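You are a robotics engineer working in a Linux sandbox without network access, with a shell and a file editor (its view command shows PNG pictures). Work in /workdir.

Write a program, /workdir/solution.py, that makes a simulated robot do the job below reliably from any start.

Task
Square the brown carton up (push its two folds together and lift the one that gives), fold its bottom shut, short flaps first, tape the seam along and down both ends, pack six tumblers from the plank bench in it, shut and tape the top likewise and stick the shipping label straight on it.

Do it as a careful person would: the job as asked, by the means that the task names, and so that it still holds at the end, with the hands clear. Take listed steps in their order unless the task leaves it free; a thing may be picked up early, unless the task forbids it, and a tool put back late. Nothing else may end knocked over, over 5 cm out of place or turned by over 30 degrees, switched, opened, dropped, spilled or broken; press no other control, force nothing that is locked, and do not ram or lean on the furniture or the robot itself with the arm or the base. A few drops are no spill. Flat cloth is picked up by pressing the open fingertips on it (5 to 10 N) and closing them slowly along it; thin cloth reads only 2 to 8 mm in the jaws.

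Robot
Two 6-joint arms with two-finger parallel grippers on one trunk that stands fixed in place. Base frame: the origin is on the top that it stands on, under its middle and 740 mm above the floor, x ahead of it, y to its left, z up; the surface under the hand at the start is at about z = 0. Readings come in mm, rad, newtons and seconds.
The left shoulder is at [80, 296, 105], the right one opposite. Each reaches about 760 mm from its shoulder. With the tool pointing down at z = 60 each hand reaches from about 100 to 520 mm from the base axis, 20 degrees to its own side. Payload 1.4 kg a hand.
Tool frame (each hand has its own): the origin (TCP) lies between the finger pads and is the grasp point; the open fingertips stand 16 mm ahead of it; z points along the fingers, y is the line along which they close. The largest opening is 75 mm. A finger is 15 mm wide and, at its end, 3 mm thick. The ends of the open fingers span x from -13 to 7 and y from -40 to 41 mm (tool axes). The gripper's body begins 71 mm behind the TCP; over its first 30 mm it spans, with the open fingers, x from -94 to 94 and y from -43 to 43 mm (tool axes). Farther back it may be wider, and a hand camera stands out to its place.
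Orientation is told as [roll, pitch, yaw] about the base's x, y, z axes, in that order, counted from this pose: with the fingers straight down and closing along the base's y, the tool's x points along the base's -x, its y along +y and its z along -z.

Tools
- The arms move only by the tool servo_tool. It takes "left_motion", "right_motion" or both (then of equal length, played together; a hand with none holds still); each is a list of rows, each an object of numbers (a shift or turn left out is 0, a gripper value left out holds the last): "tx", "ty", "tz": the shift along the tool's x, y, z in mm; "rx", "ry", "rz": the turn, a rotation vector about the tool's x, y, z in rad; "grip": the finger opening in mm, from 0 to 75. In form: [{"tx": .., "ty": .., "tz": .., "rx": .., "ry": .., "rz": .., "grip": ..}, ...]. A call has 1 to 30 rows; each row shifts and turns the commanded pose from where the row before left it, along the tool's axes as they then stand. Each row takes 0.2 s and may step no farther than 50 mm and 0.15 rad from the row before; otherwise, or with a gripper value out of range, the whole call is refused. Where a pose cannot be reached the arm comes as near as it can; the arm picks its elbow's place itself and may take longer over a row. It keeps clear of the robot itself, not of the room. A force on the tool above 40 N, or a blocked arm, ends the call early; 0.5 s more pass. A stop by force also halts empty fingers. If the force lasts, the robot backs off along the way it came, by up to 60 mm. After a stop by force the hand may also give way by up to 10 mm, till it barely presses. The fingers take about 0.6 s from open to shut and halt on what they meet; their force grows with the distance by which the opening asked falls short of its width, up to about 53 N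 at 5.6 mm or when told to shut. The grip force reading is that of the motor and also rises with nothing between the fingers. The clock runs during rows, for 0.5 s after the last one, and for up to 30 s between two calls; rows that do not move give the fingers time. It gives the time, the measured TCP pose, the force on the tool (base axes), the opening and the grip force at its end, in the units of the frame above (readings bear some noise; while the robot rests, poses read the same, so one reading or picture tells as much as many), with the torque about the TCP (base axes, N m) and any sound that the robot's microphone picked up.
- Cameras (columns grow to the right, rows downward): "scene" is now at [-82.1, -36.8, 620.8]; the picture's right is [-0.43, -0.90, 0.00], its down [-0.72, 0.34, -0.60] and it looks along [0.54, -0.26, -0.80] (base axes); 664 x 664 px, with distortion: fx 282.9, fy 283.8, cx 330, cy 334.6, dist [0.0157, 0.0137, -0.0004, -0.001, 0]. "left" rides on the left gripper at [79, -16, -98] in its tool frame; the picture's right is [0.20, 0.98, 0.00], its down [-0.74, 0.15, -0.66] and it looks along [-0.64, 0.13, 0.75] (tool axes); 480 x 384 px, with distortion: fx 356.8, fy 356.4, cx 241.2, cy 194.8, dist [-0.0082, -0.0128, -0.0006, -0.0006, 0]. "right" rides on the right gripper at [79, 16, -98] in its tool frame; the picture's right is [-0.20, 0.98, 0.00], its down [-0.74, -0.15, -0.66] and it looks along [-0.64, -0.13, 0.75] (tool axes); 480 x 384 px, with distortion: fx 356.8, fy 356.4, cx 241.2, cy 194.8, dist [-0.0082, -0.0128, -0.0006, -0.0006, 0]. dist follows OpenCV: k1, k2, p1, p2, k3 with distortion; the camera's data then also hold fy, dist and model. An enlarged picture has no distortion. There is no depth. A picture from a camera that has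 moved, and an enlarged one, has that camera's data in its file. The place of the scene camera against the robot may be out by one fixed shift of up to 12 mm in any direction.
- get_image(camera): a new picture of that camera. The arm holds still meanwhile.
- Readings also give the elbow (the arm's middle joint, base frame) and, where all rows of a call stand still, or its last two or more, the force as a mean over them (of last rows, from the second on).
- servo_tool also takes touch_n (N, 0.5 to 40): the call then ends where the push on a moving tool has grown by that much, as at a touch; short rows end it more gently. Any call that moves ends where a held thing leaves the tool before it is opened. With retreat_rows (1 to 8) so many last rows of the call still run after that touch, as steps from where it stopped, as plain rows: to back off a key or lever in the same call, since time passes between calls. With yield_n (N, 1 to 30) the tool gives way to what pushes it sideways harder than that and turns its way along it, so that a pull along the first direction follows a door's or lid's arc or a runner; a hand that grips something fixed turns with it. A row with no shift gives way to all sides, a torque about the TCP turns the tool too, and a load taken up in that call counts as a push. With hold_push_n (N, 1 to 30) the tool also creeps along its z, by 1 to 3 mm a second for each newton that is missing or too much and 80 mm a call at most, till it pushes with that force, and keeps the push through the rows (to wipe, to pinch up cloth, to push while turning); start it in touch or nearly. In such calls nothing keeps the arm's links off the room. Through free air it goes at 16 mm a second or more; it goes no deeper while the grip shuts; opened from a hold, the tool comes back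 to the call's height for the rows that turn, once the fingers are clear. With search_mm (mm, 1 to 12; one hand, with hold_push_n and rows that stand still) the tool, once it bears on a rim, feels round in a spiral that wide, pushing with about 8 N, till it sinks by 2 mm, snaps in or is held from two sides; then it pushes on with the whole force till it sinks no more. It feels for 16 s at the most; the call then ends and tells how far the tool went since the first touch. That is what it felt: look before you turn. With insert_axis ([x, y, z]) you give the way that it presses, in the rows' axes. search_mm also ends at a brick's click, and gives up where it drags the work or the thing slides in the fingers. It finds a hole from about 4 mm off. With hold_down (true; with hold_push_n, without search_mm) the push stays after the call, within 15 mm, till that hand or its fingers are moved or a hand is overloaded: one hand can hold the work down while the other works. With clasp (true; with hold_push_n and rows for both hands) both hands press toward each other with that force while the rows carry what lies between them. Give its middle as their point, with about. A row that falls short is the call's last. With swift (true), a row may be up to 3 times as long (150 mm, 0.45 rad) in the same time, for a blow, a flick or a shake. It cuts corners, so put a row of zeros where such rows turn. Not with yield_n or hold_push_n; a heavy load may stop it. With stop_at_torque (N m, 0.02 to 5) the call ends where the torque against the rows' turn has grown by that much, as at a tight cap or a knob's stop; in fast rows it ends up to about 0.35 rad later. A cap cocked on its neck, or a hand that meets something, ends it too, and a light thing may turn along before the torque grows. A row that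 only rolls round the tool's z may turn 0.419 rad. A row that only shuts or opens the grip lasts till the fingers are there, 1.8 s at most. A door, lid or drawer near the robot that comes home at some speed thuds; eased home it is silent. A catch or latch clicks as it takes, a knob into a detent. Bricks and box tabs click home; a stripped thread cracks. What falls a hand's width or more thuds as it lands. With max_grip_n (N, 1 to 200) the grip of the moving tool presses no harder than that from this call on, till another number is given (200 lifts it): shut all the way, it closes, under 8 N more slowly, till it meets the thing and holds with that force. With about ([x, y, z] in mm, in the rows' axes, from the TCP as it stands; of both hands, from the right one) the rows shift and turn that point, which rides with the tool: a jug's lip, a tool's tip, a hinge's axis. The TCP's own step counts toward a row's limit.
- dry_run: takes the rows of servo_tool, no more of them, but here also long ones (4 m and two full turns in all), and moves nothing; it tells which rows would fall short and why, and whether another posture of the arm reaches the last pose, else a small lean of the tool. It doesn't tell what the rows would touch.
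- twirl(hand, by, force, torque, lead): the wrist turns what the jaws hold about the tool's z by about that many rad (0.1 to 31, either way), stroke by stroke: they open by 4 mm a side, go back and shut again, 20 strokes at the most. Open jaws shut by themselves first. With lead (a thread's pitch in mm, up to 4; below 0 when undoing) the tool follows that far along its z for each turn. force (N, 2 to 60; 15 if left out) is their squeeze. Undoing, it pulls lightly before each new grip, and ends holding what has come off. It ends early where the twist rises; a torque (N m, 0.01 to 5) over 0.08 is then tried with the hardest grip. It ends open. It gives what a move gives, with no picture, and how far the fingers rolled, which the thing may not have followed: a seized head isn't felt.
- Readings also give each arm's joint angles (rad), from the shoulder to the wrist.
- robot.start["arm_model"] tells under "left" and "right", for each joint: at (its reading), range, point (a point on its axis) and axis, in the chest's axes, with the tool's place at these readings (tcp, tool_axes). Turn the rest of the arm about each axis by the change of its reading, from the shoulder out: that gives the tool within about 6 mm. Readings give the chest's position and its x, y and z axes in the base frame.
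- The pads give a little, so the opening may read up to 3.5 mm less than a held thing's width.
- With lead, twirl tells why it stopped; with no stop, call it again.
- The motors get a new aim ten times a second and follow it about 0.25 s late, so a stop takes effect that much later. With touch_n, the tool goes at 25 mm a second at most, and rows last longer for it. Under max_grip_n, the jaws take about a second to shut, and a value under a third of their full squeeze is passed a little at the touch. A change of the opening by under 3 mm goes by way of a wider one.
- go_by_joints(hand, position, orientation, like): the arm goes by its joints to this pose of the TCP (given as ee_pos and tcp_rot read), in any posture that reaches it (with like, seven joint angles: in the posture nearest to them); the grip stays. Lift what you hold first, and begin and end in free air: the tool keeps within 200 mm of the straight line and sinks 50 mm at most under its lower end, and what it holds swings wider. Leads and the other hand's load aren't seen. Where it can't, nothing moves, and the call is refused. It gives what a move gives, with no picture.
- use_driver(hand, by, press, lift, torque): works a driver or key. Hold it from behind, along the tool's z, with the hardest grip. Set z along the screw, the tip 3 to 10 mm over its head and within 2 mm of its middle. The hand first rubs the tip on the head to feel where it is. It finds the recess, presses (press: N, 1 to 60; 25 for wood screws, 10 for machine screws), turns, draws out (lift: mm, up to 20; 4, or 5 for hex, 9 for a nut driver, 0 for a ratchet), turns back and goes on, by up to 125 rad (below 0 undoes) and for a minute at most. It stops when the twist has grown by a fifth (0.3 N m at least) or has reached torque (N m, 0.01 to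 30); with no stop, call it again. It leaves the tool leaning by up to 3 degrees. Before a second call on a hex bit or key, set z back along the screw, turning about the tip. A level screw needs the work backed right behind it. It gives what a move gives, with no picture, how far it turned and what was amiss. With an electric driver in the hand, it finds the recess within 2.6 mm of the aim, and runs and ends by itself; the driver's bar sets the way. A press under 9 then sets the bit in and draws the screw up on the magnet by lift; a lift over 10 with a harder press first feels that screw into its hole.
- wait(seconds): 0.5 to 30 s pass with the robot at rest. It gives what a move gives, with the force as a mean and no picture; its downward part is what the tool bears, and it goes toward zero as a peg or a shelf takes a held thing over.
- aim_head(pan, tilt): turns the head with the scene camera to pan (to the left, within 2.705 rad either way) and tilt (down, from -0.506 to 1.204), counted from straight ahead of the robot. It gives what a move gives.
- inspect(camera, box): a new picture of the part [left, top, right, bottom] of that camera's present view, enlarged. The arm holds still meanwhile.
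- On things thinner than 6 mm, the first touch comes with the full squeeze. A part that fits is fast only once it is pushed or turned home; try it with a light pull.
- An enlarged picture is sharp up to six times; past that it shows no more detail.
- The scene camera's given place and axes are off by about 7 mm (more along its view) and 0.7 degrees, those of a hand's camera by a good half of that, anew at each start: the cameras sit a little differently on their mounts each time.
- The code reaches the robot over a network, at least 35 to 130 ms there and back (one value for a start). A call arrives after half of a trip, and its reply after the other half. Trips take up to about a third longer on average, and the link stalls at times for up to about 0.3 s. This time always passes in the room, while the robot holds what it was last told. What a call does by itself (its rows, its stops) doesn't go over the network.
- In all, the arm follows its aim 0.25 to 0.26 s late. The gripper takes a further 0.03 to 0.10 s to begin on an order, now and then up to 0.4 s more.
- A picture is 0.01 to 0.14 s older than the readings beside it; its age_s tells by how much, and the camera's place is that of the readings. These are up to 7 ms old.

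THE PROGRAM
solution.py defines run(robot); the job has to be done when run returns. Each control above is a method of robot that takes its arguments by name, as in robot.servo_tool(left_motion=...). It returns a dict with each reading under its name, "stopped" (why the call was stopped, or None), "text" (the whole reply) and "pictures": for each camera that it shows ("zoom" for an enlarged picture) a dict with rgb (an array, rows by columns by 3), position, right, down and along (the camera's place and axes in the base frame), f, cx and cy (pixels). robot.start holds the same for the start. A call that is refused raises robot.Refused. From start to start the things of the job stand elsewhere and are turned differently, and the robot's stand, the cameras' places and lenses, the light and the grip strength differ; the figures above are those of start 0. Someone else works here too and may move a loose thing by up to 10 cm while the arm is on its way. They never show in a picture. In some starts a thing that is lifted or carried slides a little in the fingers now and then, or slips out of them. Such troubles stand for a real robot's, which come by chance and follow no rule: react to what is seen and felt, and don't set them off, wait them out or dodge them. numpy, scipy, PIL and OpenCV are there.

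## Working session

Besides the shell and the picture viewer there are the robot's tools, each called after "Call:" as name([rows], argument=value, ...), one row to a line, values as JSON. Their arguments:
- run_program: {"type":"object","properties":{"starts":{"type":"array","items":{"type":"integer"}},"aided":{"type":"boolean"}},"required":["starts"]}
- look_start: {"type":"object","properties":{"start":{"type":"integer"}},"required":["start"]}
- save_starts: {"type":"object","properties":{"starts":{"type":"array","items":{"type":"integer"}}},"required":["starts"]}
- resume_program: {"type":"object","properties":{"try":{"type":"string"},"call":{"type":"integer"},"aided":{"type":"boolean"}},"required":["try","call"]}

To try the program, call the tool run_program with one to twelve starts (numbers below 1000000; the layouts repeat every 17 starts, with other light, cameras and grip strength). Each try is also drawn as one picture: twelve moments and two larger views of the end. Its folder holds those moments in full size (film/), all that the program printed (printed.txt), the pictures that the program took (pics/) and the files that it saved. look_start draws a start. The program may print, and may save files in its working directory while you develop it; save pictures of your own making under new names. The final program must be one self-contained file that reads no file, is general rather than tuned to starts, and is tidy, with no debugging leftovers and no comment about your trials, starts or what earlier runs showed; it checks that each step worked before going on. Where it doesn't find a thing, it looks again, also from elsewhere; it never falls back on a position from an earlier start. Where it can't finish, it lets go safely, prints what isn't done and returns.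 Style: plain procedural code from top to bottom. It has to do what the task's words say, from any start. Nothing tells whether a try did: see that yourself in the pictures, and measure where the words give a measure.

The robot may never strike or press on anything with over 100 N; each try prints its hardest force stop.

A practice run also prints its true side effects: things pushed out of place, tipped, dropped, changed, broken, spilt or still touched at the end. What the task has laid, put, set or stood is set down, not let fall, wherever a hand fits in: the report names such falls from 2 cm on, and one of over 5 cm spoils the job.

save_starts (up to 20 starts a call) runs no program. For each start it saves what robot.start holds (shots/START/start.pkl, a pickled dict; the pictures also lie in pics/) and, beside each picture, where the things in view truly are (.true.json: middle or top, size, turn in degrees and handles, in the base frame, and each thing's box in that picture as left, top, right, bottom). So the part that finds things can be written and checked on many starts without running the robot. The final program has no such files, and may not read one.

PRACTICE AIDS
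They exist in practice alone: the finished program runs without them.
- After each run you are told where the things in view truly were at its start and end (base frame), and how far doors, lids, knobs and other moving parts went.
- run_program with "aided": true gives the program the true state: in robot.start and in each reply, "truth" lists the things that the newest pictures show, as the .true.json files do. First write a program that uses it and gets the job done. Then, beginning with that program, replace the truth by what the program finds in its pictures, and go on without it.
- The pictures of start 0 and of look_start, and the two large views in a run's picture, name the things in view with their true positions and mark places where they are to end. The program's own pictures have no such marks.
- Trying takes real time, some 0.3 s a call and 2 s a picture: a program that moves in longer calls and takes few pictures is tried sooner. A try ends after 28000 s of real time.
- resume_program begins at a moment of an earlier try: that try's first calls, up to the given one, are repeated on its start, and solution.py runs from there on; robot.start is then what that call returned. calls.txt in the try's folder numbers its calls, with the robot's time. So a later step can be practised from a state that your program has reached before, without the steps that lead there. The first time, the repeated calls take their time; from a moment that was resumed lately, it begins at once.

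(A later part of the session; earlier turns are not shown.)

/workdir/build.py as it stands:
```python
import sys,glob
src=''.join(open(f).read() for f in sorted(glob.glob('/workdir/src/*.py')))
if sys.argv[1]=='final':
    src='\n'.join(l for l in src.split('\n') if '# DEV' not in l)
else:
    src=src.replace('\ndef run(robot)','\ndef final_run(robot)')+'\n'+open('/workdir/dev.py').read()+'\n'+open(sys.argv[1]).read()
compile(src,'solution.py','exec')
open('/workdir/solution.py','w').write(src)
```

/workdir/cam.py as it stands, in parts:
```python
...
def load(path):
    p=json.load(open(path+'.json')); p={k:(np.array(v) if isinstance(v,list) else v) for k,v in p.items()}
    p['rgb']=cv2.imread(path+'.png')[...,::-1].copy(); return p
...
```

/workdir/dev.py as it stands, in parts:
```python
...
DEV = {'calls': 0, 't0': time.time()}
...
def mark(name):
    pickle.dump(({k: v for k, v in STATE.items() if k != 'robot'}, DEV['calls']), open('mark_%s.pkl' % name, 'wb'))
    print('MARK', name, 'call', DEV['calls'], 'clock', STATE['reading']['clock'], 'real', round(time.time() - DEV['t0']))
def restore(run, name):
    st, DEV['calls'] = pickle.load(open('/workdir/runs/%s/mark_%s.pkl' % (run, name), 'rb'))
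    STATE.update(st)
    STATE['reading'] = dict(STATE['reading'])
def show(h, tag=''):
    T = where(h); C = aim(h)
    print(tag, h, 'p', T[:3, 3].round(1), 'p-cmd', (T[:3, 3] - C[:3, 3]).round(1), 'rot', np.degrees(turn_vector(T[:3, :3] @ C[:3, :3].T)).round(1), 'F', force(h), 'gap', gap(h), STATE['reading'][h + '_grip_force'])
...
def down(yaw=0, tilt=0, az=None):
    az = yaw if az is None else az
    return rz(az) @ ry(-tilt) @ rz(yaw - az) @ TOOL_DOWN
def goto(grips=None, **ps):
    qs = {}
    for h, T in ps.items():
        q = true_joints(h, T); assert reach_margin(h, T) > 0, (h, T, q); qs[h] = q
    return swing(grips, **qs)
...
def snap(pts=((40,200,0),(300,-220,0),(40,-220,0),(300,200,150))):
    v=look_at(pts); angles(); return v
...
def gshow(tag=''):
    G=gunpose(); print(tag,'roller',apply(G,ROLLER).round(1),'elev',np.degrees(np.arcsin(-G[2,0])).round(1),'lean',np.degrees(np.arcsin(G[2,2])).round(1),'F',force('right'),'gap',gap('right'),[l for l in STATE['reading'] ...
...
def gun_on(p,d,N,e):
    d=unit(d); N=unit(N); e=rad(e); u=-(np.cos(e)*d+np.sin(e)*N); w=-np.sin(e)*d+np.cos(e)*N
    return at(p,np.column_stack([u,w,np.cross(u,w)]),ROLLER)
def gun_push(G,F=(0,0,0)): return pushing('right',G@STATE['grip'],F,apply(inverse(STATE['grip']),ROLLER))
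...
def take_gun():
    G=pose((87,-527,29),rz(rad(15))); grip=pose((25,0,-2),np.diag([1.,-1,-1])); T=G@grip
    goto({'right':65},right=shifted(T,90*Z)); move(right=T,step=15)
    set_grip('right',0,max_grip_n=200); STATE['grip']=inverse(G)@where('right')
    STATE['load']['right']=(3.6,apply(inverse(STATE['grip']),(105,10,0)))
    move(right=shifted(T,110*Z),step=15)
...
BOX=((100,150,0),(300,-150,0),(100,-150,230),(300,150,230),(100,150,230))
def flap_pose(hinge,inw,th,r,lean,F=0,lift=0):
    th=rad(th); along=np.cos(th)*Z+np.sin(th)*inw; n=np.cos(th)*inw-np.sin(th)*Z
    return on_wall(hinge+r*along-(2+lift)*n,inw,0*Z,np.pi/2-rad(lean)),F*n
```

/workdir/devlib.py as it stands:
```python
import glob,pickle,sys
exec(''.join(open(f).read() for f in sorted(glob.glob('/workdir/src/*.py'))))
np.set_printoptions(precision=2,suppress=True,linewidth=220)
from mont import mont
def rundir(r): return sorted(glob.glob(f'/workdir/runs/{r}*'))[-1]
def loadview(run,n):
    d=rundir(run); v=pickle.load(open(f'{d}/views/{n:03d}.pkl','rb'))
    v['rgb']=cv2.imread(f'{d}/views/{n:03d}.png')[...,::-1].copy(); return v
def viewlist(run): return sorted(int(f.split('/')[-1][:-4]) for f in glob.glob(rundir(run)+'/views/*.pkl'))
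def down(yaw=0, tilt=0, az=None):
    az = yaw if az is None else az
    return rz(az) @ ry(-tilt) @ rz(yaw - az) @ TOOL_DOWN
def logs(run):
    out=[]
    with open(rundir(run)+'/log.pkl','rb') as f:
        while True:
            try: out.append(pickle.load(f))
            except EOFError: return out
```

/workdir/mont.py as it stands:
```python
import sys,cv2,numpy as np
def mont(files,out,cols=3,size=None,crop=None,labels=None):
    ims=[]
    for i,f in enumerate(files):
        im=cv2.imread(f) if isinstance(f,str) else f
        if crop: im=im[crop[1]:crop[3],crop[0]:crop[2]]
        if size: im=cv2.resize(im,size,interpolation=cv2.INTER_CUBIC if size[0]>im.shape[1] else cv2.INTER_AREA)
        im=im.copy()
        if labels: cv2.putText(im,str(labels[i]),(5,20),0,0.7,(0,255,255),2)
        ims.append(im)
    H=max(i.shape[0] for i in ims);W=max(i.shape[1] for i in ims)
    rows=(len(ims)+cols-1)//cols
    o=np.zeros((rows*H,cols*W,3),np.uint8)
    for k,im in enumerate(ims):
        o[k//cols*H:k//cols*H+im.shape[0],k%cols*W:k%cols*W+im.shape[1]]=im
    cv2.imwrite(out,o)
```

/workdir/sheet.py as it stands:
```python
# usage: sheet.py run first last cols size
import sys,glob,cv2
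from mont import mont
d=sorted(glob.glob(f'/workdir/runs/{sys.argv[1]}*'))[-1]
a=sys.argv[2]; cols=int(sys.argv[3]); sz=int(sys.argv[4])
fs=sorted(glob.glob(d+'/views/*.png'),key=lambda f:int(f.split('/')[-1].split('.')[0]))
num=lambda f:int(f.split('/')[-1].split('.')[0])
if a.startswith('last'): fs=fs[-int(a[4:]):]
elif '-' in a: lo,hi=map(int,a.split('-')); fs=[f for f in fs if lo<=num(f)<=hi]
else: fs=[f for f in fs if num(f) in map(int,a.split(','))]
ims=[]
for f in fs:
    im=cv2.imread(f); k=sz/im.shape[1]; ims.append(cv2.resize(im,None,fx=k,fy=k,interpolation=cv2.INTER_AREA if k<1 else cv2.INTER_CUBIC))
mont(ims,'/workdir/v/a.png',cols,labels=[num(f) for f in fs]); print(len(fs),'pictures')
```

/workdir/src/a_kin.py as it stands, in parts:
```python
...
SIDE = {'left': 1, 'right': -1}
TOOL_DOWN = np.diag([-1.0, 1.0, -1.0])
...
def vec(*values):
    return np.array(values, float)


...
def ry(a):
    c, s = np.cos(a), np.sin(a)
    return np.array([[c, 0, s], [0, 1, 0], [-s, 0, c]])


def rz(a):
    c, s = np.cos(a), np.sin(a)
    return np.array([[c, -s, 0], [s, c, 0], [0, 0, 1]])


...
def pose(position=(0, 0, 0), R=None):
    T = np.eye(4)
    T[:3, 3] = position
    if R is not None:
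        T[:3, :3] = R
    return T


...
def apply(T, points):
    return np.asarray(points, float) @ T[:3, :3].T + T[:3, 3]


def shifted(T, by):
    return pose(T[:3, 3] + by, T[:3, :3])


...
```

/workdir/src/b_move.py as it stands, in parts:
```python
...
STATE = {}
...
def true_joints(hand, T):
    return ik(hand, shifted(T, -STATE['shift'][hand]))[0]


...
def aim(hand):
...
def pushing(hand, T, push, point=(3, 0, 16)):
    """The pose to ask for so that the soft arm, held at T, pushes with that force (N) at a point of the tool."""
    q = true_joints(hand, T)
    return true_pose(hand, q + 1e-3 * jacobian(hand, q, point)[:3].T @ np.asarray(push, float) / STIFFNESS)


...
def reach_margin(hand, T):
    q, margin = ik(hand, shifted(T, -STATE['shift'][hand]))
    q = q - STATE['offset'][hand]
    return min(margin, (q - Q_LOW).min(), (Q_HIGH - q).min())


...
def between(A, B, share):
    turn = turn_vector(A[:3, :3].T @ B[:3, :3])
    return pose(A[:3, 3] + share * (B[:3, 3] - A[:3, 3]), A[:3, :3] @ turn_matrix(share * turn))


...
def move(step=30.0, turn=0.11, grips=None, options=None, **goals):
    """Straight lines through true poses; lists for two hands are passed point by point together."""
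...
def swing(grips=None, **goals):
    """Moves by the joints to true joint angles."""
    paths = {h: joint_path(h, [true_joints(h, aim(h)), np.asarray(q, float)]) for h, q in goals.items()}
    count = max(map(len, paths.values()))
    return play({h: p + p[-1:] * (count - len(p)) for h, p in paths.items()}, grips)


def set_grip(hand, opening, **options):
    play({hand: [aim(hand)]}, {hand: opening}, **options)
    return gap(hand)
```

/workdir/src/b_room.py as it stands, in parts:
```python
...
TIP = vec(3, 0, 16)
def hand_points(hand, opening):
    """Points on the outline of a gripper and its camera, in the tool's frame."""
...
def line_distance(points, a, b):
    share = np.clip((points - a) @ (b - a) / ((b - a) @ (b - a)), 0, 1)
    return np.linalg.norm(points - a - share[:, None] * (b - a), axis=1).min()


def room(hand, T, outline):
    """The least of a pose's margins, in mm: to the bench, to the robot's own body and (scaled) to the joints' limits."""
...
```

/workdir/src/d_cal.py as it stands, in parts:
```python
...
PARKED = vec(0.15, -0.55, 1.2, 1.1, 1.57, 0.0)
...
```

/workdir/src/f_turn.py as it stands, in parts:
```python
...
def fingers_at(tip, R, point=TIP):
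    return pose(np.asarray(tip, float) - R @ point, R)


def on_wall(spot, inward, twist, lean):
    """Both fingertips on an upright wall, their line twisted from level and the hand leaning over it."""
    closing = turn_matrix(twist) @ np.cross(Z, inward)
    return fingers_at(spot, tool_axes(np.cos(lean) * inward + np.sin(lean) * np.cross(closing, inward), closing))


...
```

Call:
resume_program(try="027_start2", call=139, aided=true)

```text
start 2: the program ran to its end; ended at 279 s after 13 calls; force stops 0; side effects: none; picture: runs/028_start2/film.png
truly, at the start (base frame, mm): tumbler middle [269.0, 6.0, 29.0], turned -106.0 degrees; brown carton inside top [144.0, -153.0, 74.0], turned -86.0 degrees; tumbler middle [337.0, 95.0, 29.0], turned -98.0 degrees; tumbler middle [184.0, 84.0, 29.0], turned -82.0 degrees; tumbler middle [309.0, 208.0, 29.0], turned -109.0 degrees; tumbler middle [212.0, 179.0, 29.0], turned -66.0 degrees; tumbler middle [186.0, 9.0, 29.0], turned -96.0 degrees; shipping label middle [384.0, -43.0, 75.0], turned -92.0 degrees; brown carton back top flap middle [275.0, -283.0, 11.0], turned to 0.0 degrees (shut 90.0, open 0.0); carton leaflet middle [591.0, -367.0, 133.0], turned -81.0 degrees; brown carton back wall middle [194.0, -289.0, 11.0], turned to 178.0 degrees (shut 90.0, open 0.0); brown carton front top flap middle [264.0, -143.0, 2.0], turned to 0.0 degrees (shut 90.0, open 0.0); brown carton left top flap middle [258.0, -114.0, 8.0], turned to 0.0 degrees (shut 90.0, open 0.0); label feeder middle [417.0, -45.0, 38.0], turned -92.0 degrees; red tape gun middle [173.0, -487.0, 29.0], turned 15.0 degrees; brown carton left wall middle [181.0, -120.0, 8.0], turned to 2.0 degrees (shut 90.0, open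 0.0)
truly, at the end (base frame, mm): brown carton middle [123.0, -9.0, 117.0], turned -89.0 degrees; tumbler middle [378.0, 433.0, 29.0], turned -65.0 degrees; brown carton inside top [195.0, -8.0, 156.0], turned -89.0 degrees; tumbler middle [301.0, 434.0, 29.0], turned 2.0 degrees; tumbler middle [217.0, 434.0, 29.0], turned -21.0 degrees; tumbler middle [379.0, 356.0, 29.0], turned -12.0 degrees; tumbler middle [300.0, 357.0, 29.0], turned -37.0 degrees; tumbler middle [381.0, 277.0, 29.0], turned -33.0 degrees; shipping label middle [384.0, -43.0, 75.0], turned -92.0 degrees; brown carton left bottom flap middle [193.0, 56.0, 162.0], turned to 84.0 degrees (shut 90.0, open 0.0); brown carton right bottom flap middle [197.0, -76.0, 163.0], turned to 83.0 degrees (shut 90.0, open 0.0); brown carton back bottom flap middle [267.0, -11.0, 198.0], turned to -0.2 degrees (shut 90.0, open 0.0); brown carton left wall middle [193.0, 92.0, 117.0], turned to 88.1 degrees (shut 90.0, open 0.0); brown carton right wall middle [196.0, -112.0, 117.0], turned to 88.1 degrees (shut 90.0, open 0.0); brown carton front bottom flap middle [123.0, -9.0, 198.0], turned to 0.6 degrees (shut 90.0, open 0.0); brown carton back wall middle [267.0, -11.0, 117.0], turned to 91.9 degrees (shut 90.0, open 0.0)
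truly, parts that move: brown carton back top flap turns from 90 (shut) to 0 (open) degrees: 0 at the start, 0 to 0 on the way, 0 at the end; brown carton back wall turns from 90 (shut) to 0 (open) degrees: 178 at the start, 85.9 to 178 on the way, 91.9 at the end; brown carton front top flap turns from 90 (shut) to 0 (open) degrees: 0 at the start, 0 to 0 on the way, 0 at the end; brown carton left top flap turns from 90 (shut) to 0 (open) degrees: 0 at the start, 0 to 0.8 on the way, 0.8 at the end; brown carton left wall turns from 90 (shut) to 0 (open) degrees: 2 at the start, 2 to 94.1 on the way, 88.1 at the end; brown carton back bottom flap turns from 90 (shut) to 0 (open) degrees: -1.3 at the start, -1.3 to -0.2 on the way, -0.2 at the end; brown carton left bottom flap turns from 90 (shut) to 0 (open) degrees: 1.4 at the start, 1.3 to 153 on the way, 84 at the end; brown carton right top flap turns from 90 (shut) to 0 (open) degrees: -0.2 at the start, -0.2 to -0.2 on the way, -0.2 at the end
[43, 46, 46, 59, 34, 42, 44, 57]
   C=([122,-10,116.0],-89,90) Fb=0.6 I=([194,-8,156.0],-89,None) K=91.5 Kb=-0.2 L=88.5 Lb=103.9 R=88.5 Rb=92.6
 left p [194.9  54.6 168. ] p-cmd [1.9 0.6 3.1] rot [-0.5  0.3  0.4] F [-1.3  2.9  3.5] gap 20.2 0.1
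 right p [198.3 -63.8 174.8] p-cmd [5.9 3.4 9.5] rot [ 2.  -1.9  0.1] F [-0.1 -2.5  0.2] gap 19.9 0.0
   C=([122,-10,117.0],-89,90) Fb=0.6 I=([194,-8,156.0],-89,None) K=91.5 Kb=-0.2 L=88.5 Lb=52.8 R=88.5 Rb=46.6
   C=([123,-9,116.0],-89,90) Fb=0.6 I=([194,-8,156.0],-89,None) K=91.6 Kb=-0.2 L=88.4 Lb=129.3 R=88.4 Rb=121.2
 left p [195.   53.7 143.7] p-cmd [  4.  -13.5   4.5] rot [-3.   0.1 -0.4] F [ 0.3 -2.8  2.4] gap 20.3 0.0
   C=([123,-9,117.0],-89,90) Fb=0.6 I=([194,-8,156.0],-89,None) K=91.8 Kb=-0.2 L=88.2 Lb=67.0 R=88.2 Rb=62.7
   C=([123,-9,116.0],-89,90) I=([195,-8,156.0],-89,None) K=91.7 L=88.3 Lb=153.0 Lt=0.8 R=88.3 Rb=153.5 Rt=-0.2
 left p [190.3  71.4 125.9] p-cmd [  5.7 -32.2  13.8] rot [-7.6 -1.  -2. ] F [-1.2 -6.2  8.8] gap 20.2 0.1
 right p [195.6 -87.4 126.5] p-cmd [12.6 27.  13.2] rot [ 6.2 -2.7  1.2] F [0.2 6.9 4.2] gap 19.9 0.0
   C=([123,-9,117.0],-89,90) Fb=0.6 I=([195,-8,156.0],-89,None) K=91.9 Kb=-0.2 L=88.1 Lb=84.0 R=88.1 Rb=83.0
MARK end call 152 clock 278.9 real 57
```

```bash
cd /workdir; ./o; python3 sheet.py 028 last6 3 450
```

```text
/workdir/runs/028_start2
[43, 46, 46, 59, 34, 42, 44, 57]
   C=([122,-10,116.0],-89,90) Fb=0.6 I=([194,-8,156.0],-89,None) K=91.5 Kb=-0.2 L=88.5 Lb=103.9 R=88.5 Rb=92.6
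 left p [194.9  54.6 168. ] p-cmd [1.9 0.6 3.1] rot [-0.5  0.3  0.4] F [-1.3  2.9  3.5] gap 20.2 0.1
 right p [198.3 -63.8 174.8] p-cmd [5.9 3.4 9.5] rot [ 2.  -1.9  0.1] F [-0.1 -2.5  0.2] gap 19.9 0.0
   C=([122,-10,117.0],-89,90) Fb=0.6 I=([194,-8,156.0],-89,None) K=91.5 Kb=-0.2 L=88.5 Lb=52.8 R=88.5 Rb=46.6
   C=([123,-9,116.0],-89,90) Fb=0.6 I=([194,-8,156.0],-89,None) K=91.6 Kb=-0.2 L=88.4 Lb=129.3 R=88.4 Rb=121.2
 left p [195.   53.7 143.7] p-cmd [  4.  -13.5   4.5] rot [-3.   0.1 -0.4] F [ 0.3 -2.8  2.4] gap 20.3 0.0
   C=([123,-9,117.0],-89,90) Fb=0.6 I=([194,-8,156.0],-89,None) K=91.8 Kb=-0.2 L=88.2 Lb=67.0 R=88.2 Rb=62.7
   C=([123,-9,116.0],-89,90) I=([195,-8,156.0],-89,None) K=91.7 L=88.3 Lb=153.0 Lt=0.8 R=88.3 Rb=153.5 Rt=-0.2
 left p [190.3  71.4 125.9] p-cmd [  5.7 -32.2  13.8] rot [-7.6 -1.  -2. ] F [-1.2 -6.2  8.8] gap 20.2 0.1
 right p [195.6 -87.4 126.5] p-cmd [12.6 27.  13.2] rot [ 6.2 -2.7  1.2] F [0.2 6.9 4.2] gap 19.9 0.0
   C=([123,-9,117.0],-89,90) Fb=0.6 I=([195,-8,156.0],-89,None) K=91.9 Kb=-0.2 L=88.1 Lb=84.0 R=88.1 Rb=83.0
MARK end call 152 clock 278.9 real 57
6 pictures
```

View /workdir/v/a.png

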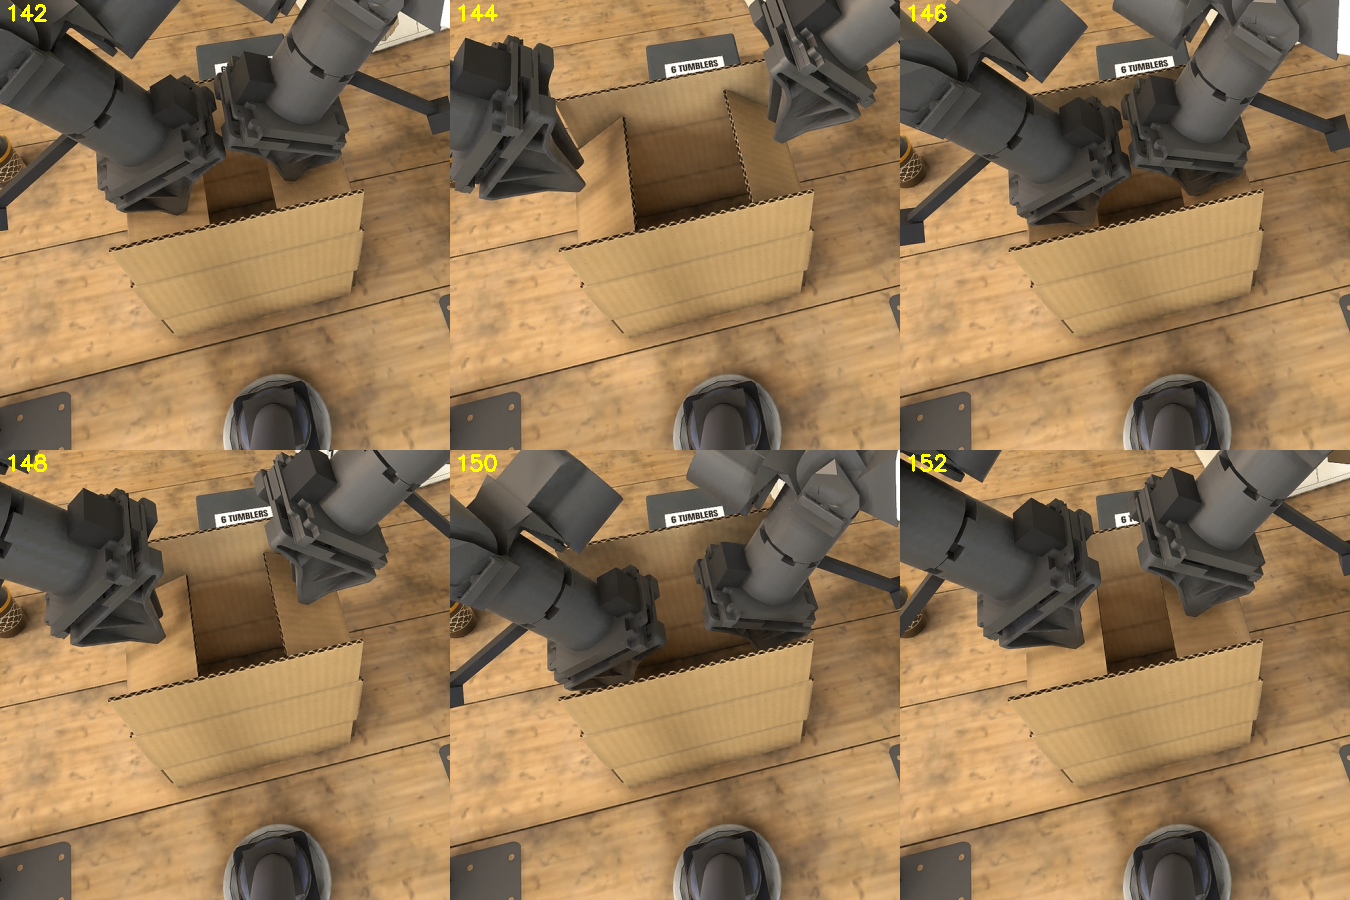

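```bash
cd /workdir
cat > t.py <<'EOF'
from devlib import *
import pickle,time
STATE.update(pickle.load(open('runs/020_start2/mark_end.pkl','rb'))[0])
rad=np.radians
ROLLER=vec(231,-34,0)
def gun_at(p,d,e):
    u=-(np.cos(e)*d+np.sin(e)*Z); w=-np.sin(e)*d+np.cos(e)*Z
    return fingers_at(p,np.column_stack([u,w,np.cross(u,w)]),ROLLER)
GP=np.array([(u,w,n) for u,w in ((-64,0),(0,0),(60,0),(125,80),(180,26),(125,-28),(231,-34)) for n in (-29,29)],float)
ol=hand_points('right',22)
def keys(H): return [(-135,H-40,90),(-116,H-40,85),(-116,H,80),(-104,H+12,75),(-50,H+12,70),(0,H+12,55),(50,H+12,45),(104,H+12,35),(116,H,30),(116,H-50,30),(116,H-50,60),(135,H-50,60)]
for ug,beta in ((25,0),(25,15),(25,-15),(40,0)):
  grip=pose((ug,0,-2),np.diag([1.,-1,-1])@ry(rad(beta)))
  for c,az in (((200,-60),180),((200,-45),180),((170,-55),180),((240,-60),180),((190,-105),165),((190,-10),195)):
    d=vec(np.cos(rad(az)),np.sin(rad(az)),0); out=[]
    for H in (164,95):
        for s,z,e in keys(H):
            G=gun_at(vec(*c,z)+s*d,d,rad(e)); out.append(round(room('right',G@grip,ol)))
        out.append('|%d|'%min(line_distance(apply(gun_at(vec(*c,z)+s*d,d,rad(e)),GP),0*Z,600*Z)-20 for s,z,e in keys(H)))
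    print(ug,beta,c,az,*out)
EOF
python3 t.py
```

```text
25 0 (200, -60) 180 18 21 23 28 43 56 13 26 28 28 10 10 |11| 18 21 23 28 43 41 13 26 28 18 10 10 |11|
25 0 (200, -45) 180 22 26 29 34 51 61 0 16 35 35 -5 -5 |-3| 22 26 29 34 51 47 0 16 35 19 -5 -5 |-3|
25 0 (170, -55) 180 22 26 29 35 56 44 5 30 25 25 5 12 |6| 22 26 29 35 56 40 5 30 25 25 5 12 |6|
25 0 (240, -60) 180 15 18 20 23 33 64 38 10 17 17 24 14 |11| 15 18 20 23 33 50 34 10 17 9 24 14 |11|
25 0 (190, -105) 165 17 22 24 30 58 52 12 13 20 20 3 2 |3| 17 22 24 30 52 35 12 13 20 20 3 2 |3|
25 0 (190, -10) 195 16 18 20 23 32 56 9 36 23 23 9 11 |9| 16 18 20 23 32 56 9 36 23 7 9 11 |9|
25 15 (200, -60) 180 33 38 42 49 69 60 14 26 19 19 10 10 |11| 33 38 42 49 69 56 14 26 19 19 10 10 |11|
25 15 (200, -45) 180 36 42 47 54 76 46 1 15 24 24 -5 -5 |-3| 36 42 47 54 76 46 1 15 24 24 -5 -5 |-3|
25 15 (170, -55) 180 36 43 48 56 75 41 5 22 17 17 5 13 |6| 36 43 48 56 80 41 5 22 17 17 5 13 |6|
25 15 (240, -60) 180 31 35 39 44 58 76 38 10 17 17 25 14 |11| 31 35 39 44 58 61 38 10 17 17 25 14 |11|
25 15 (190, -105) 165 34 40 45 55 68 56 13 13 10 10 3 3 |3| 34 40 45 55 66 56 13 13 10 10 3 3 |3|
25 15 (190, -10) 195 31 35 38 43 56 51 8 29 19 19 8 11 |9| 31 35 38 43 56 51 8 29 19 19 8 11 |9|
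25 -15 (200, -60) 180 1 3 20 28 35 48 14 28 35 21 9 9 |11| -29 -29 -11 0 35 33 14 20 14 -3 9 9 |11|
25 -15 (200, -45) 180 12 15 32 32 41 53 0 19 41 22 -6 -6 |-3| -17 -16 3 15 41 33 0 19 15 -1 -6 -6 |-3|
25 -15 (170, -55) 180 10 16 31 33 44 43 5 36 30 26 4 12 |6| -21 -18 5 21 38 29 5 24 20 6 4 12 |6|
25 -15 (240, -60) 180 -3 -5 8 15 29 46 37 9 18 18 24 14 |11| -30 -34 -20 -14 12 30 20 9 10 -9 10 13 |11|
25 -15 (190, -105) 165 -1 7 28 29 43 35 11 15 35 31 3 2 |3| -35 -29 -3 18 33 16 11 15 26 6 3 2 |3|
25 -15 (190, -10) 195 0 -3 9 15 29 41 8 40 38 18 8 10 |9| -26 -31 -19 -14 6 31 8 20 10 -10 8 10 |9|
40 0 (200, -60) 180 18 21 23 27 41 55 18 18 31 31 10 10 |11| 18 21 23 27 41 40 18 18 29 12 10 10 |11|
40 0 (200, -45) 180 22 26 29 33 49 59 6 7 26 26 -5 -4 |-3| 22 26 29 33 49 46 6 7 26 14 -5 -4 |-3|
40 0 (170, -55) 180 22 26 29 34 54 52 5 33 27 27 5 8 |6| 22 26 29 34 54 38 5 33 27 21 5 8 |6|
40 0 (240, -60) 180 15 18 19 22 32 63 46 10 12 12 29 17 |11| 15 18 19 22 32 51 31 10 12 4 24 17 |11|
40 0 (190, -105) 165 17 21 24 30 55 48 19 6 21 21 6 2 |3| 17 21 24 30 51 31 19 6 21 21 6 2 |3|
40 0 (190, -10) 195 16 18 20 22 31 63 10 30 29 29 9 9 |9| 16 18 20 22 31 53 10 30 22 2 9 9 |9|
```

```bash
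cd /workdir; python3 - <<'EOF'
s=open('dev.py').read()
s=s.replace("grip=pose((25,0,-2),np.diag([1.,-1,-1])); T=G@grip","grip=pose((25,0,-2),np.diag([1.,-1,-1])@ry(0.17)); T=G@grip")
s+='''
def palm(p,inw,lean=0.12): return on_wall(p,inw,0*Z,lean)
'''
open('dev.py','w').write(s)
EOF
cat > e.py <<'EOF'
def experiment():
    restore('028_start2','end')
    move(**{h:shifted(aim(h),vec(0,SIDE[h]*70,60)) for h in SIDE}); swing(left=PARKED)
    c0=vec(195,-8,0); c1=vec(200,-68,0)
    def G(s,dz=0):
        R=rz(rad(-90)*s); return pose(c0+s*(c1-c0)+R@vec(-72,0,216+dz),R@down(rad(90),0.5))
    print([round(room('right',G(s),hand_points('right',4))) for s in (0,.5,1)])
    goto({'right':40},right=G(0,45)); move(right=G(0),step=15); print(set_grip('right',0,max_grip_n=200))
    move(right=[G(s,3) for s in np.linspace(0,1,7)]+[G(1)],turn=0.08); set_grip('right',40); move(right=G(1,50)); snap(BOX)
    mark('turned')
    c=vec(200,-68,162); inw={h:-SIDE[h]*Y for h in SIDE}
    def P(h,th,F=4,lift=0):
        T,f=flap_pose(c-72*inw[h],inw[h],th,50,57,F,lift); return pushing(h,T,f)
    print([round(room(h,P(h,t,0),hand_points(h,30))) for h in SIDE for t in (0,45,90)])
    move(right=shifted(P('right',0,0,30),70*Z)); goto({h:30 for h in SIDE},**{h:P(h,0,0,30) for h in SIDE})
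    def go(*a):
        move(step=10,**{h:[P(h,*p) for p in a] for h in SIDE}); snap(BOX)
    arc=lambda a,b,F:[(t,F) for t in np.linspace(a,b,int(abs(b-a)/15)+2)]
    go((0,0,5),(15,1.5),(30,3),*arc(45,90,4),(90,7)); show('left'); show('right')
    go(*arc(75,15,0),(0,0,20))
    mark('creased')
EOF
python3 build.py e.py
```

```text
(no output)
```

Call:
resume_program(try="028_start2", call=152, aided=true)

```text
start 2: the program ran to its end; ended at 288 s after 5 calls; force stops 0; side effects: carton front bottom is still touched; picture: runs/029_start2/film.png
truly, at the start (base frame, mm): tumbler middle [269.0, 6.0, 29.0], turned -106.0 degrees; brown carton inside top [144.0, -153.0, 74.0], turned -86.0 degrees; tumbler middle [337.0, 95.0, 29.0], turned -98.0 degrees; tumbler middle [184.0, 84.0, 29.0], turned -82.0 degrees; tumbler middle [309.0, 208.0, 29.0], turned -109.0 degrees; tumbler middle [212.0, 179.0, 29.0], turned -66.0 degrees; tumbler middle [186.0, 9.0, 29.0], turned -96.0 degrees; shipping label middle [384.0, -43.0, 75.0], turned -92.0 degrees; brown carton back top flap middle [275.0, -283.0, 11.0], turned to 0.0 degrees (shut 90.0, open 0.0); carton leaflet middle [591.0, -367.0, 133.0], turned -81.0 degrees; brown carton back wall middle [194.0, -289.0, 11.0], turned to 178.0 degrees (shut 90.0, open 0.0); brown carton front top flap middle [264.0, -143.0, 2.0], turned to 0.0 degrees (shut 90.0, open 0.0); brown carton left top flap middle [258.0, -114.0, 8.0], turned to 0.0 degrees (shut 90.0, open 0.0); label feeder middle [417.0, -45.0, 38.0], turned -92.0 degrees; red tape gun middle [173.0, -487.0, 29.0], turned 15.0 degrees; brown carton left wall middle [181.0, -120.0, 8.0], turned to 2.0 degrees (shut 90.0,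 open 0.0)
truly, at the end (base frame, mm): brown carton middle [127.0, -9.0, 117.0], turned -90.0 degrees; tumbler middle [378.0, 433.0, 29.0], turned -65.0 degrees; brown carton inside top [199.0, -9.0, 156.0], turned -90.0 degrees; tumbler middle [301.0, 434.0, 29.0], turned 2.0 degrees; tumbler middle [217.0, 434.0, 29.0], turned -21.0 degrees; tumbler middle [379.0, 356.0, 29.0], turned -12.0 degrees; tumbler middle [300.0, 357.0, 29.0], turned -37.0 degrees; tumbler middle [381.0, 277.0, 29.0], turned -33.0 degrees; shipping label middle [384.0, -43.0, 75.0], turned -92.0 degrees; brown carton front bottom flap middle [127.0, -9.0, 198.0], turned to -0.3 degrees (shut 90.0, open 0.0); brown carton left bottom flap middle [198.0, 54.0, 162.0], turned to 84.1 degrees (shut 90.0, open 0.0); brown carton right bottom flap middle [201.0, -79.0, 163.0], turned to 83.0 degrees (shut 90.0, open 0.0); brown carton back bottom flap middle [271.0, -16.0, 198.0], turned to -0.2 degrees (shut 90.0, open 0.0); brown carton left wall middle [199.0, 89.0, 117.0], turned to 87.2 degrees (shut 90.0, open 0.0); brown carton right wall middle [199.0, -114.0, 117.0], turned to 87.2 degrees (shut 90.0, open 0.0); brown carton back wall middle [271.0, -16.0, 117.0], turned to 92.8 degrees (shut 90.0, open 0.0)
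truly, parts that move: brown carton back top flap turns from 90 (shut) to 0 (open) degrees: 0 at the start, 0 to 0 on the way, 0 at the end; brown carton back wall turns from 90 (shut) to 0 (open) degrees: 178 at the start, 91.3 to 178 on the way, 92.8 at the end; brown carton front top flap turns from 90 (shut) to 0 (open) degrees: 0 at the start, 0 to 0 on the way, 0 at the end; brown carton left top flap turns from 90 (shut) to 0 (open) degrees: 0 at the start, 0 to 0.8 on the way, 0.8 at the end; brown carton left wall turns from 90 (shut) to 0 (open) degrees: 2 at the start, 2 to 88.7 on the way, 87.2 at the end; brown carton right bottom flap turns from 90 (shut) to 0 (open) degrees: 1.3 at the start, 1.3 to 153 on the way, 83 at the end; brown carton left bottom flap turns from 90 (shut) to 0 (open) degrees: 1.3 at the start, 1.3 to 152.8 on the way, 84.1 at the end; brown carton back bottom flap turns from 90 (shut) to 0 (open) degrees: -0.2 at the start, -0.2 to -0.2 on the way, -0.2 at the end
[35, 30, -1]
2.7
Traceback (most recent call last):
  File "solution.py", line 635, in run
    experiment()
    ~~~~~~~~~~^^
  File "solution.py", line 739, in experiment
    move(right=[G(s,3) for s in np.linspace(0,1,7)]+[G(1)],turn=0.08); set_grip('right',40); move(right=G(1,50)); snap(BOX)
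    ~~~~^^^^^^^^^^^^^^^^^^^^^^^^^^^^^^^^^^^^^^^^^^^^^^^^^^^^^^^^^^^^^
  File "solution.py", line 275, in move
    raise Trouble('the %s hand cannot reach along its way' % h)
<run_path>.Trouble: the right hand cannot reach along its way

MARK end call 157 clock 287.6 real 33
```

```bash
cd /workdir; python3 sheet.py 029 last3 3 450
```

```text
Traceback (most recent call last):
  File "/workdir/sheet.py", line 14, in <module>
    mont(ims,'/workdir/v/a.png',cols,labels=[num(f) for f in fs]); print(len(fs),'pictures')
    ~~~~^^^^^^^^^^^^^^^^^^^^^^^^^^^^^^^^^^^^^^^^^^^^^^^^^^^^^^^^^
  File "/workdir/mont.py", line 11, in mont
    H=max(i.shape[0] for i in ims);W=max(i.shape[1] for i in ims)
ValueError: max() iterable argument is empty
```

View /workdir/v/a.png

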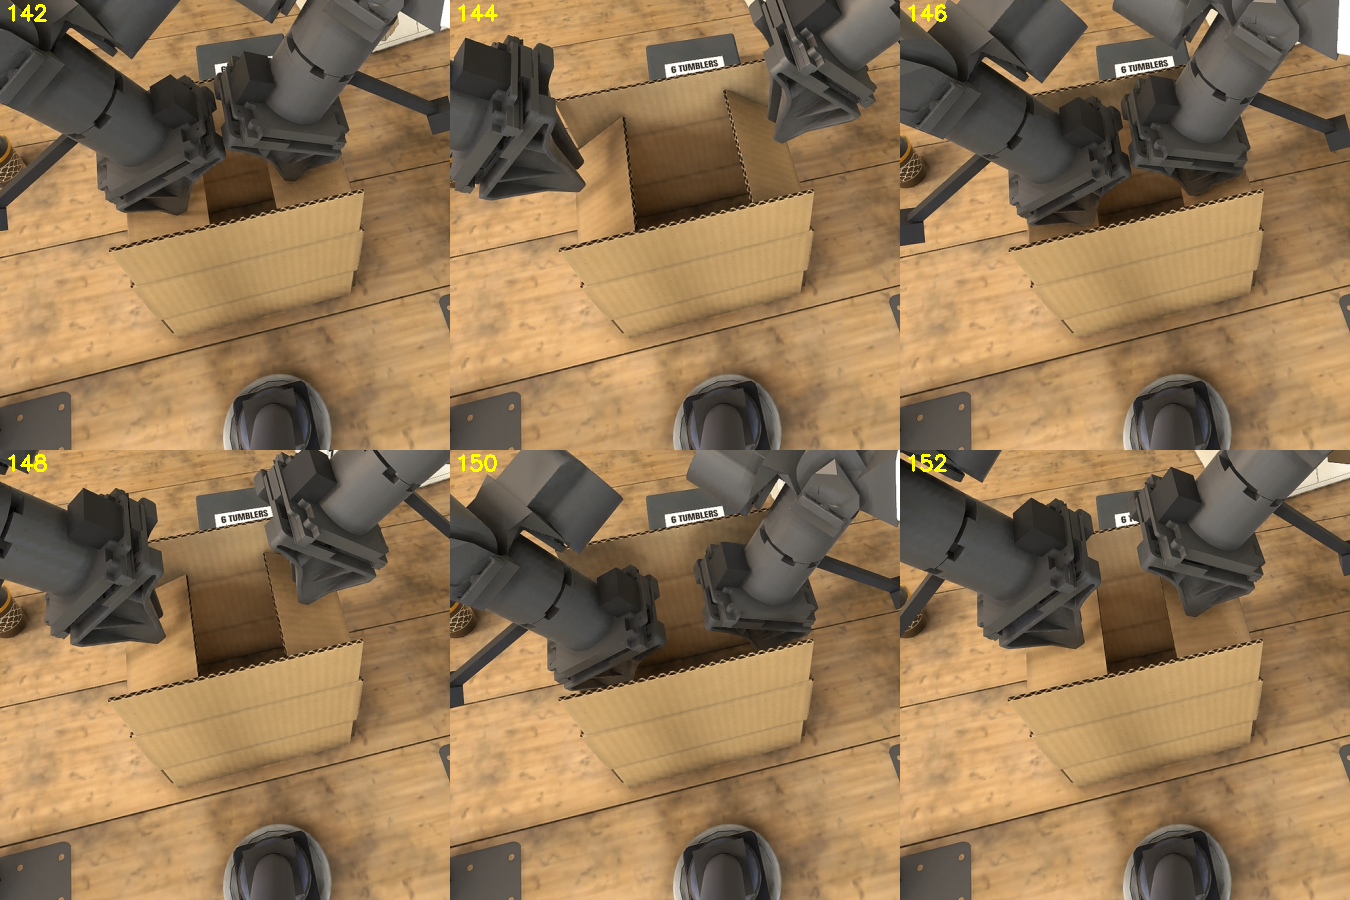

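```bash
cd /workdir; cat > dry.py <<'EOF'
# kinematic dry run of solution.py (dev experiments that restore a mark)
import os,sys,pickle,numpy as np
os.makedirs('/tmp/dry',exist_ok=True); os.chdir('/tmp/dry')
g={}; exec(compile(open('/workdir/solution.py').read(),'solution.py','exec'),g)
S=g['STATE']; R=g['Rotation']
class Fake:
    class Refused(Exception): pass
    start=pickle.load(open('/workdir/shots/2/start.pkl','rb'))
    def servo_tool(s,left_motion=None,right_motion=None,**kw):
        r=dict(S['reading']); out=[]
        for h,m in (('left',left_motion),('right',right_motion)):
            if not m: continue
            T=S['command'][h]; r[h+'_ee_pos']=list(T[:3,3]); r[h+'_tcp_rot']=list(R.from_matrix(T[:3,:3]@g['TOOL_DOWN']).as_euler('xyz'))
            rooms=[]
            for row in m[::-1]:
                if np.linalg.norm([row['tx'],row['ty'],row['tz']])>50 or np.linalg.norm([row['rx'],row['ry'],row['rz']])>0.15: print('   ROW TOO LONG',h,row)
                rooms.append(g['room'](h,g['to_true'](h,T),g['hand_points'](h,row.get('grip',r[h+'_finger_gap']))))
                T=T@g['inverse'](g['pose']([row['tx'],row['ty'],row['tz']],g['turn_matrix']([row['rx'],row['ry'],row['rz']])))
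            if 'grip' in m[-1]: r[h+'_finger_gap']=m[-1]['grip']
            if min(rooms)<8: out.append('%s room %d (row %d/%d)'%(h,min(rooms),len(m)-np.argmin(rooms),len(m)))
            n=len(m)
        r['clock']+=0.2*n+0.7; r['stopped']=None; r['text']=''
        if out: print('   call',g['DEV']['calls'],*out)
        return r
    def __getattr__(s,n): return lambda **kw: S['reading']
def look(*a,**k): g['DEV']['calls']+=1; return None
for n in ('look','look_at','snap'): g[n]=look
for n in ('show','gshow','said','angles'): g[n]=lambda *a,**k:None
g['run'](Fake())
EOF
cat > b <<'EOF'
#!/bin/bash
cd /workdir; python3 build.py e.py && python3 dry.py
EOF
chmod +x b; sed -i 's/down(rad(90),0.5)/down(rad(90),0.8)/' e.py; ./b
```

```text
   call 153 left room 7 (row 4/4) right room 1 (row 4/4)
[48, 33, 10]
0.0
   call 158 right room -5 (row 19/26)
Traceback (most recent call last):
  File "solution.py", line 635, in run
    experiment()
    ~~~~~~~~~~^^
  File "solution.py", line 739, in experiment
    move(right=[G(s,3) for s in np.linspace(0,1,7)]+[G(1)],turn=0.08); set_grip('right',40); move(right=G(1,50)); snap(BOX)
                                                                                             ~~~~^^^^^^^^^^^^^^^
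  File "solution.py", line 275, in move
    raise Trouble('the %s hand cannot reach along its way' % h)
Trouble: the right hand cannot reach along its way

MARK end call 159 clock 294.5999999999999 real 0
```

```bash
cd /workdir; cat >> src/f_turn.py <<'EOF'


def turn_by_flap(start, goal, rim):
    """Holds an upright long flap and slides the carton from one pose on the bench to another."""
    options = []
    for hand, side, place, tilt, roll, end in itertools.product(
            SIDE, (1, -1), (-55, 0, 55), (-0.65, -0.45, 0.45, 0.65), (0, np.pi), (goal, goal @ pose(R=rz(np.pi)))):
        grasp = pose((place, 72 * side, rim - 24), ry(tilt) @ rz(roll) @ TOOL_DOWN)
        outline = hand_points(hand, 30)
        body = apply(grasp, outline[outline[:, 2] < -65])
        if (body[np.abs(body[:, 0]) < 115, 2] > rim + 8).all():
            poses = [between(start, end, share) @ grasp for share in np.linspace(0, 1, 5)]
            poses += [shifted(T, -45 * T[:3, 2]) for T in (poses[0], poses[-1])]
            if min(reach_margin(hand, T) for T in poses) > 0:
                options.append((min(room(hand, T, outline) for T in poses), hand, grasp, end))
    margin, hand, grasp, end = max(options, key=lambda option: option[0])
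    print('turn by flap', margin, hand, grasp[:3, 2:].T)  # DEV
    grasp_at = lambda share: between(start, end, share) @ grasp
    goto({hand: 36}, **{hand: grasp_at(0) @ pose(-45 * Z)})
    move(step=15, **{hand: grasp_at(0)})
    set_grip(hand, 0, max_grip_n=200)
    move(turn=0.08, **{hand: [shifted(grasp_at(share), 3 * Z) for share in np.linspace(0, 1, 7)] + [grasp_at(1)]})
    set_grip(hand, 36)
    move(**{hand: grasp_at(1) @ pose(-45 * Z)})
    swing(**{hand: PARKED})
EOF
sed -i '1i import itertools\n' src/a_kin.py
cat > e.py <<'EOF'
def experiment():
    restore('028_start2','end')
    move(**{h:shifted(aim(h),vec(0,SIDE[h]*40,50)) for h in SIDE}); swing(left=PARKED,right=PARKED)
    turn_by_flap(pose((195,-8,0),rz(rad(-89))),pose((200,-68,0)),234); snap(BOX)
    mark('turned')
    c=vec(200,-68,162); inw={h:-SIDE[h]*Y for h in SIDE}
    def P(h,th,F=4,lift=0):
        T,f=flap_pose(c-72*inw[h],inw[h],th,50,57,F,lift); return pushing(h,T,f)
    print([round(room(h,P(h,t,0),hand_points(h,30))) for h in SIDE for t in (0,45,90)])
    goto({h:30 for h in SIDE},**{h:shifted(P(h,0,0,20),50*Z) for h in SIDE})
    def go(*a):
        move(step=10,**{h:[P(h,*p) for p in a] for h in SIDE}); snap(BOX)
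    arc=lambda a,b,F:[(t,F) for t in np.linspace(a,b,int(abs(b-a)/15)+2)]
    go((0,0,15),(0,0,5),(15,1.5),(30,3),*arc(45,90,4),(90,7)); show('left'); show('right')
    go(*arc(75,15,0),(0,0,15))
    mark('creased')
EOF
./b
```

```text
Traceback (most recent call last):
  File "solution.py", line 662, in run
    experiment()
    ~~~~~~~~~~^^
  File "solution.py", line 761, in experiment
    turn_by_flap(pose((195,-8,0),rz(rad(-89))),pose((200,-68,0)),234); snap(BOX)
    ~~~~~~~~~~~~^^^^^^^^^^^^^^^^^^^^^^^^^^^^^^^^^^^^^^^^^^^^^^^^^^^^^
  File "solution.py", line 605, in turn_by_flap
    margin, hand, grasp, end = max(options, key=lambda option: option[0])
                               ~~~^^^^^^^^^^^^^^^^^^^^^^^^^^^^^^^^^^^^^^^
ValueError: max() iterable argument is empty

MARK end call 154 clock 283.5 real 0
```

```bash
cd /workdir; python3 - <<'EOF'
s=open('src/f_turn.py').read()
s=s[:s.index('def turn_by_flap')]+'''def turn_by_flap(start, goal, rim):
    """Holds an upright long flap and slides the carton from one pose on the bench to another."""
    options = []
    for hand, side, place, tilt, roll, end in itertools.product(
            SIDE, (1, -1), (-70, 0, 70), (-0.7, -0.5, 0.5, 0.7), (0, np.pi), (goal, goal @ pose(R=rz(np.pi)))):
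        grasp = pose((place, 72 * side, rim - 20), ry(tilt) @ rz(roll) @ TOOL_DOWN)
        clear = pose((place, 72 * side, rim + 20), ry(np.sign(tilt) * 1.0) @ rz(roll) @ TOOL_DOWN)
        outline = hand_points(hand, 30)
        body = apply(grasp, outline[outline[:, 2] < -65])
        poses = [start @ clear, *(between(start, end, share) @ grasp for share in np.linspace(0, 1, 5)), end @ clear]
        if (body[np.abs(body[:, 0]) < 115, 2] > rim + 8).all() and min(reach_margin(hand, T) for T in poses) > 0:
            options.append((min(room(hand, T, outline) for T in poses), hand, poses))
    margin, hand, poses = max(options, key=lambda option: option[0])
    print('turn by flap', margin, hand, poses[1][:3, 2:].T, poses[-2][:3, 2:].T)  # DEV
    goto({hand: 36}, **{hand: poses[0]})
    move(step=15, **{hand: poses[1]})
    set_grip(hand, 0, max_grip_n=200)
    move(turn=0.08, **{hand: [shifted(T, 3 * Z) for T in poses[1:-1]] + [poses[-2]]})
    set_grip(hand, 36)
    move(**{hand: poses[-1]})
    swing(**{hand: PARKED})
'''
open('src/f_turn.py','w').write(s)
EOF
./b
```

```text
turn by flap 20.48848142650521 right [[ -0.01   0.48  -0.88]
 [265.77  63.25 214.  ]] [[   0.48   -0.     -0.88]
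 [ 270.   -140.    214.  ]]
MARK turned call 162 clock 299.0 real 1
[85, 98, 89, 13, 46, 57]
Traceback (most recent call last):
  File "solution.py", line 660, in run
    experiment()
    ~~~~~~~~~~^^
  File "solution.py", line 765, in experiment
    goto({h:30 for h in SIDE},**{h:shifted(P(h,0,0,20),50*Z) for h in SIDE})
    ~~~~^^^^^^^^^^^^^^^^^^^^^^^^^^^^^^^^^^^^^^^^^^^^^^^^^^^^^^^^^^^^^^^^^^^^
  File "solution.py", line 655, in goto
    q = true_joints(h, T); assert reach_margin(h, T) > 0, (h, T, q); qs[h] = q
                                  ^^^^^^^^^^^^^^^^^^^^^^
AssertionError: ('right', array([[  -0.  ,   -1.  ,   -0.  ,  200.  ],
       [  -0.54,    0.  ,    0.84, -173.78],
       [  -0.84,    0.  ,   -0.54,  273.23],
       [   0.  ,    0.  ,    0.  ,    1.  ]]), array([ 0.06, -0.38,  1.66,  1.78,  0.58, -1.47]))

MARK end call 162 clock 299.0 real 1
```

```bash
cd /workdir; python3 - <<'EOF'
s=open('e.py').read()
s=s.replace("return pushing(h,T,f)","return pushing(h,fingers_at(apply(T,TIP),rz(0.45*SIDE[h])@T[:3,:3]),f)").replace("{h:30 for h in SIDE}","{h:0 for h in SIDE}")
s+='''    goto(**{h:shifted(P(h,0,0,20),50*Z) for h in SIDE}); swing(left=PARKED,right=PARKED)
    take_gun()
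    d=-X; H=164; c=vec(200,-68,0)
    K=lambda s,z,e,F=(0,0,0): gun_push(gun_on(c+s*d+z*Z,d,Z,e),F)
    q=true_joints('right',K(-150,H+10,90)); q1=q.copy(); q1[0]=-0.7
    swing(right=q1); swing(right=q); gshow(); snap(BOX)
    mark('ready')
'''
open('e.py','w').write(s)
EOF
./b
```

```text
turn by flap 20.48848142650521 right [[ -0.01   0.48  -0.88]
 [265.77  63.25 214.  ]] [[   0.48   -0.     -0.88]
 [ 270.   -140.    214.  ]]
MARK turned call 162 clock 299.0 real 1
[92, 94, 85, 30, 31, 20]
   call 164 right room -9 (row 25/25)
   call 166 right room -4 (row 1/20)
MARK creased call 167 clock 311.9 real 1
MARK ready call 176 clock 335.3 real 1
MARK end call 176 clock 335.3 real 1
```

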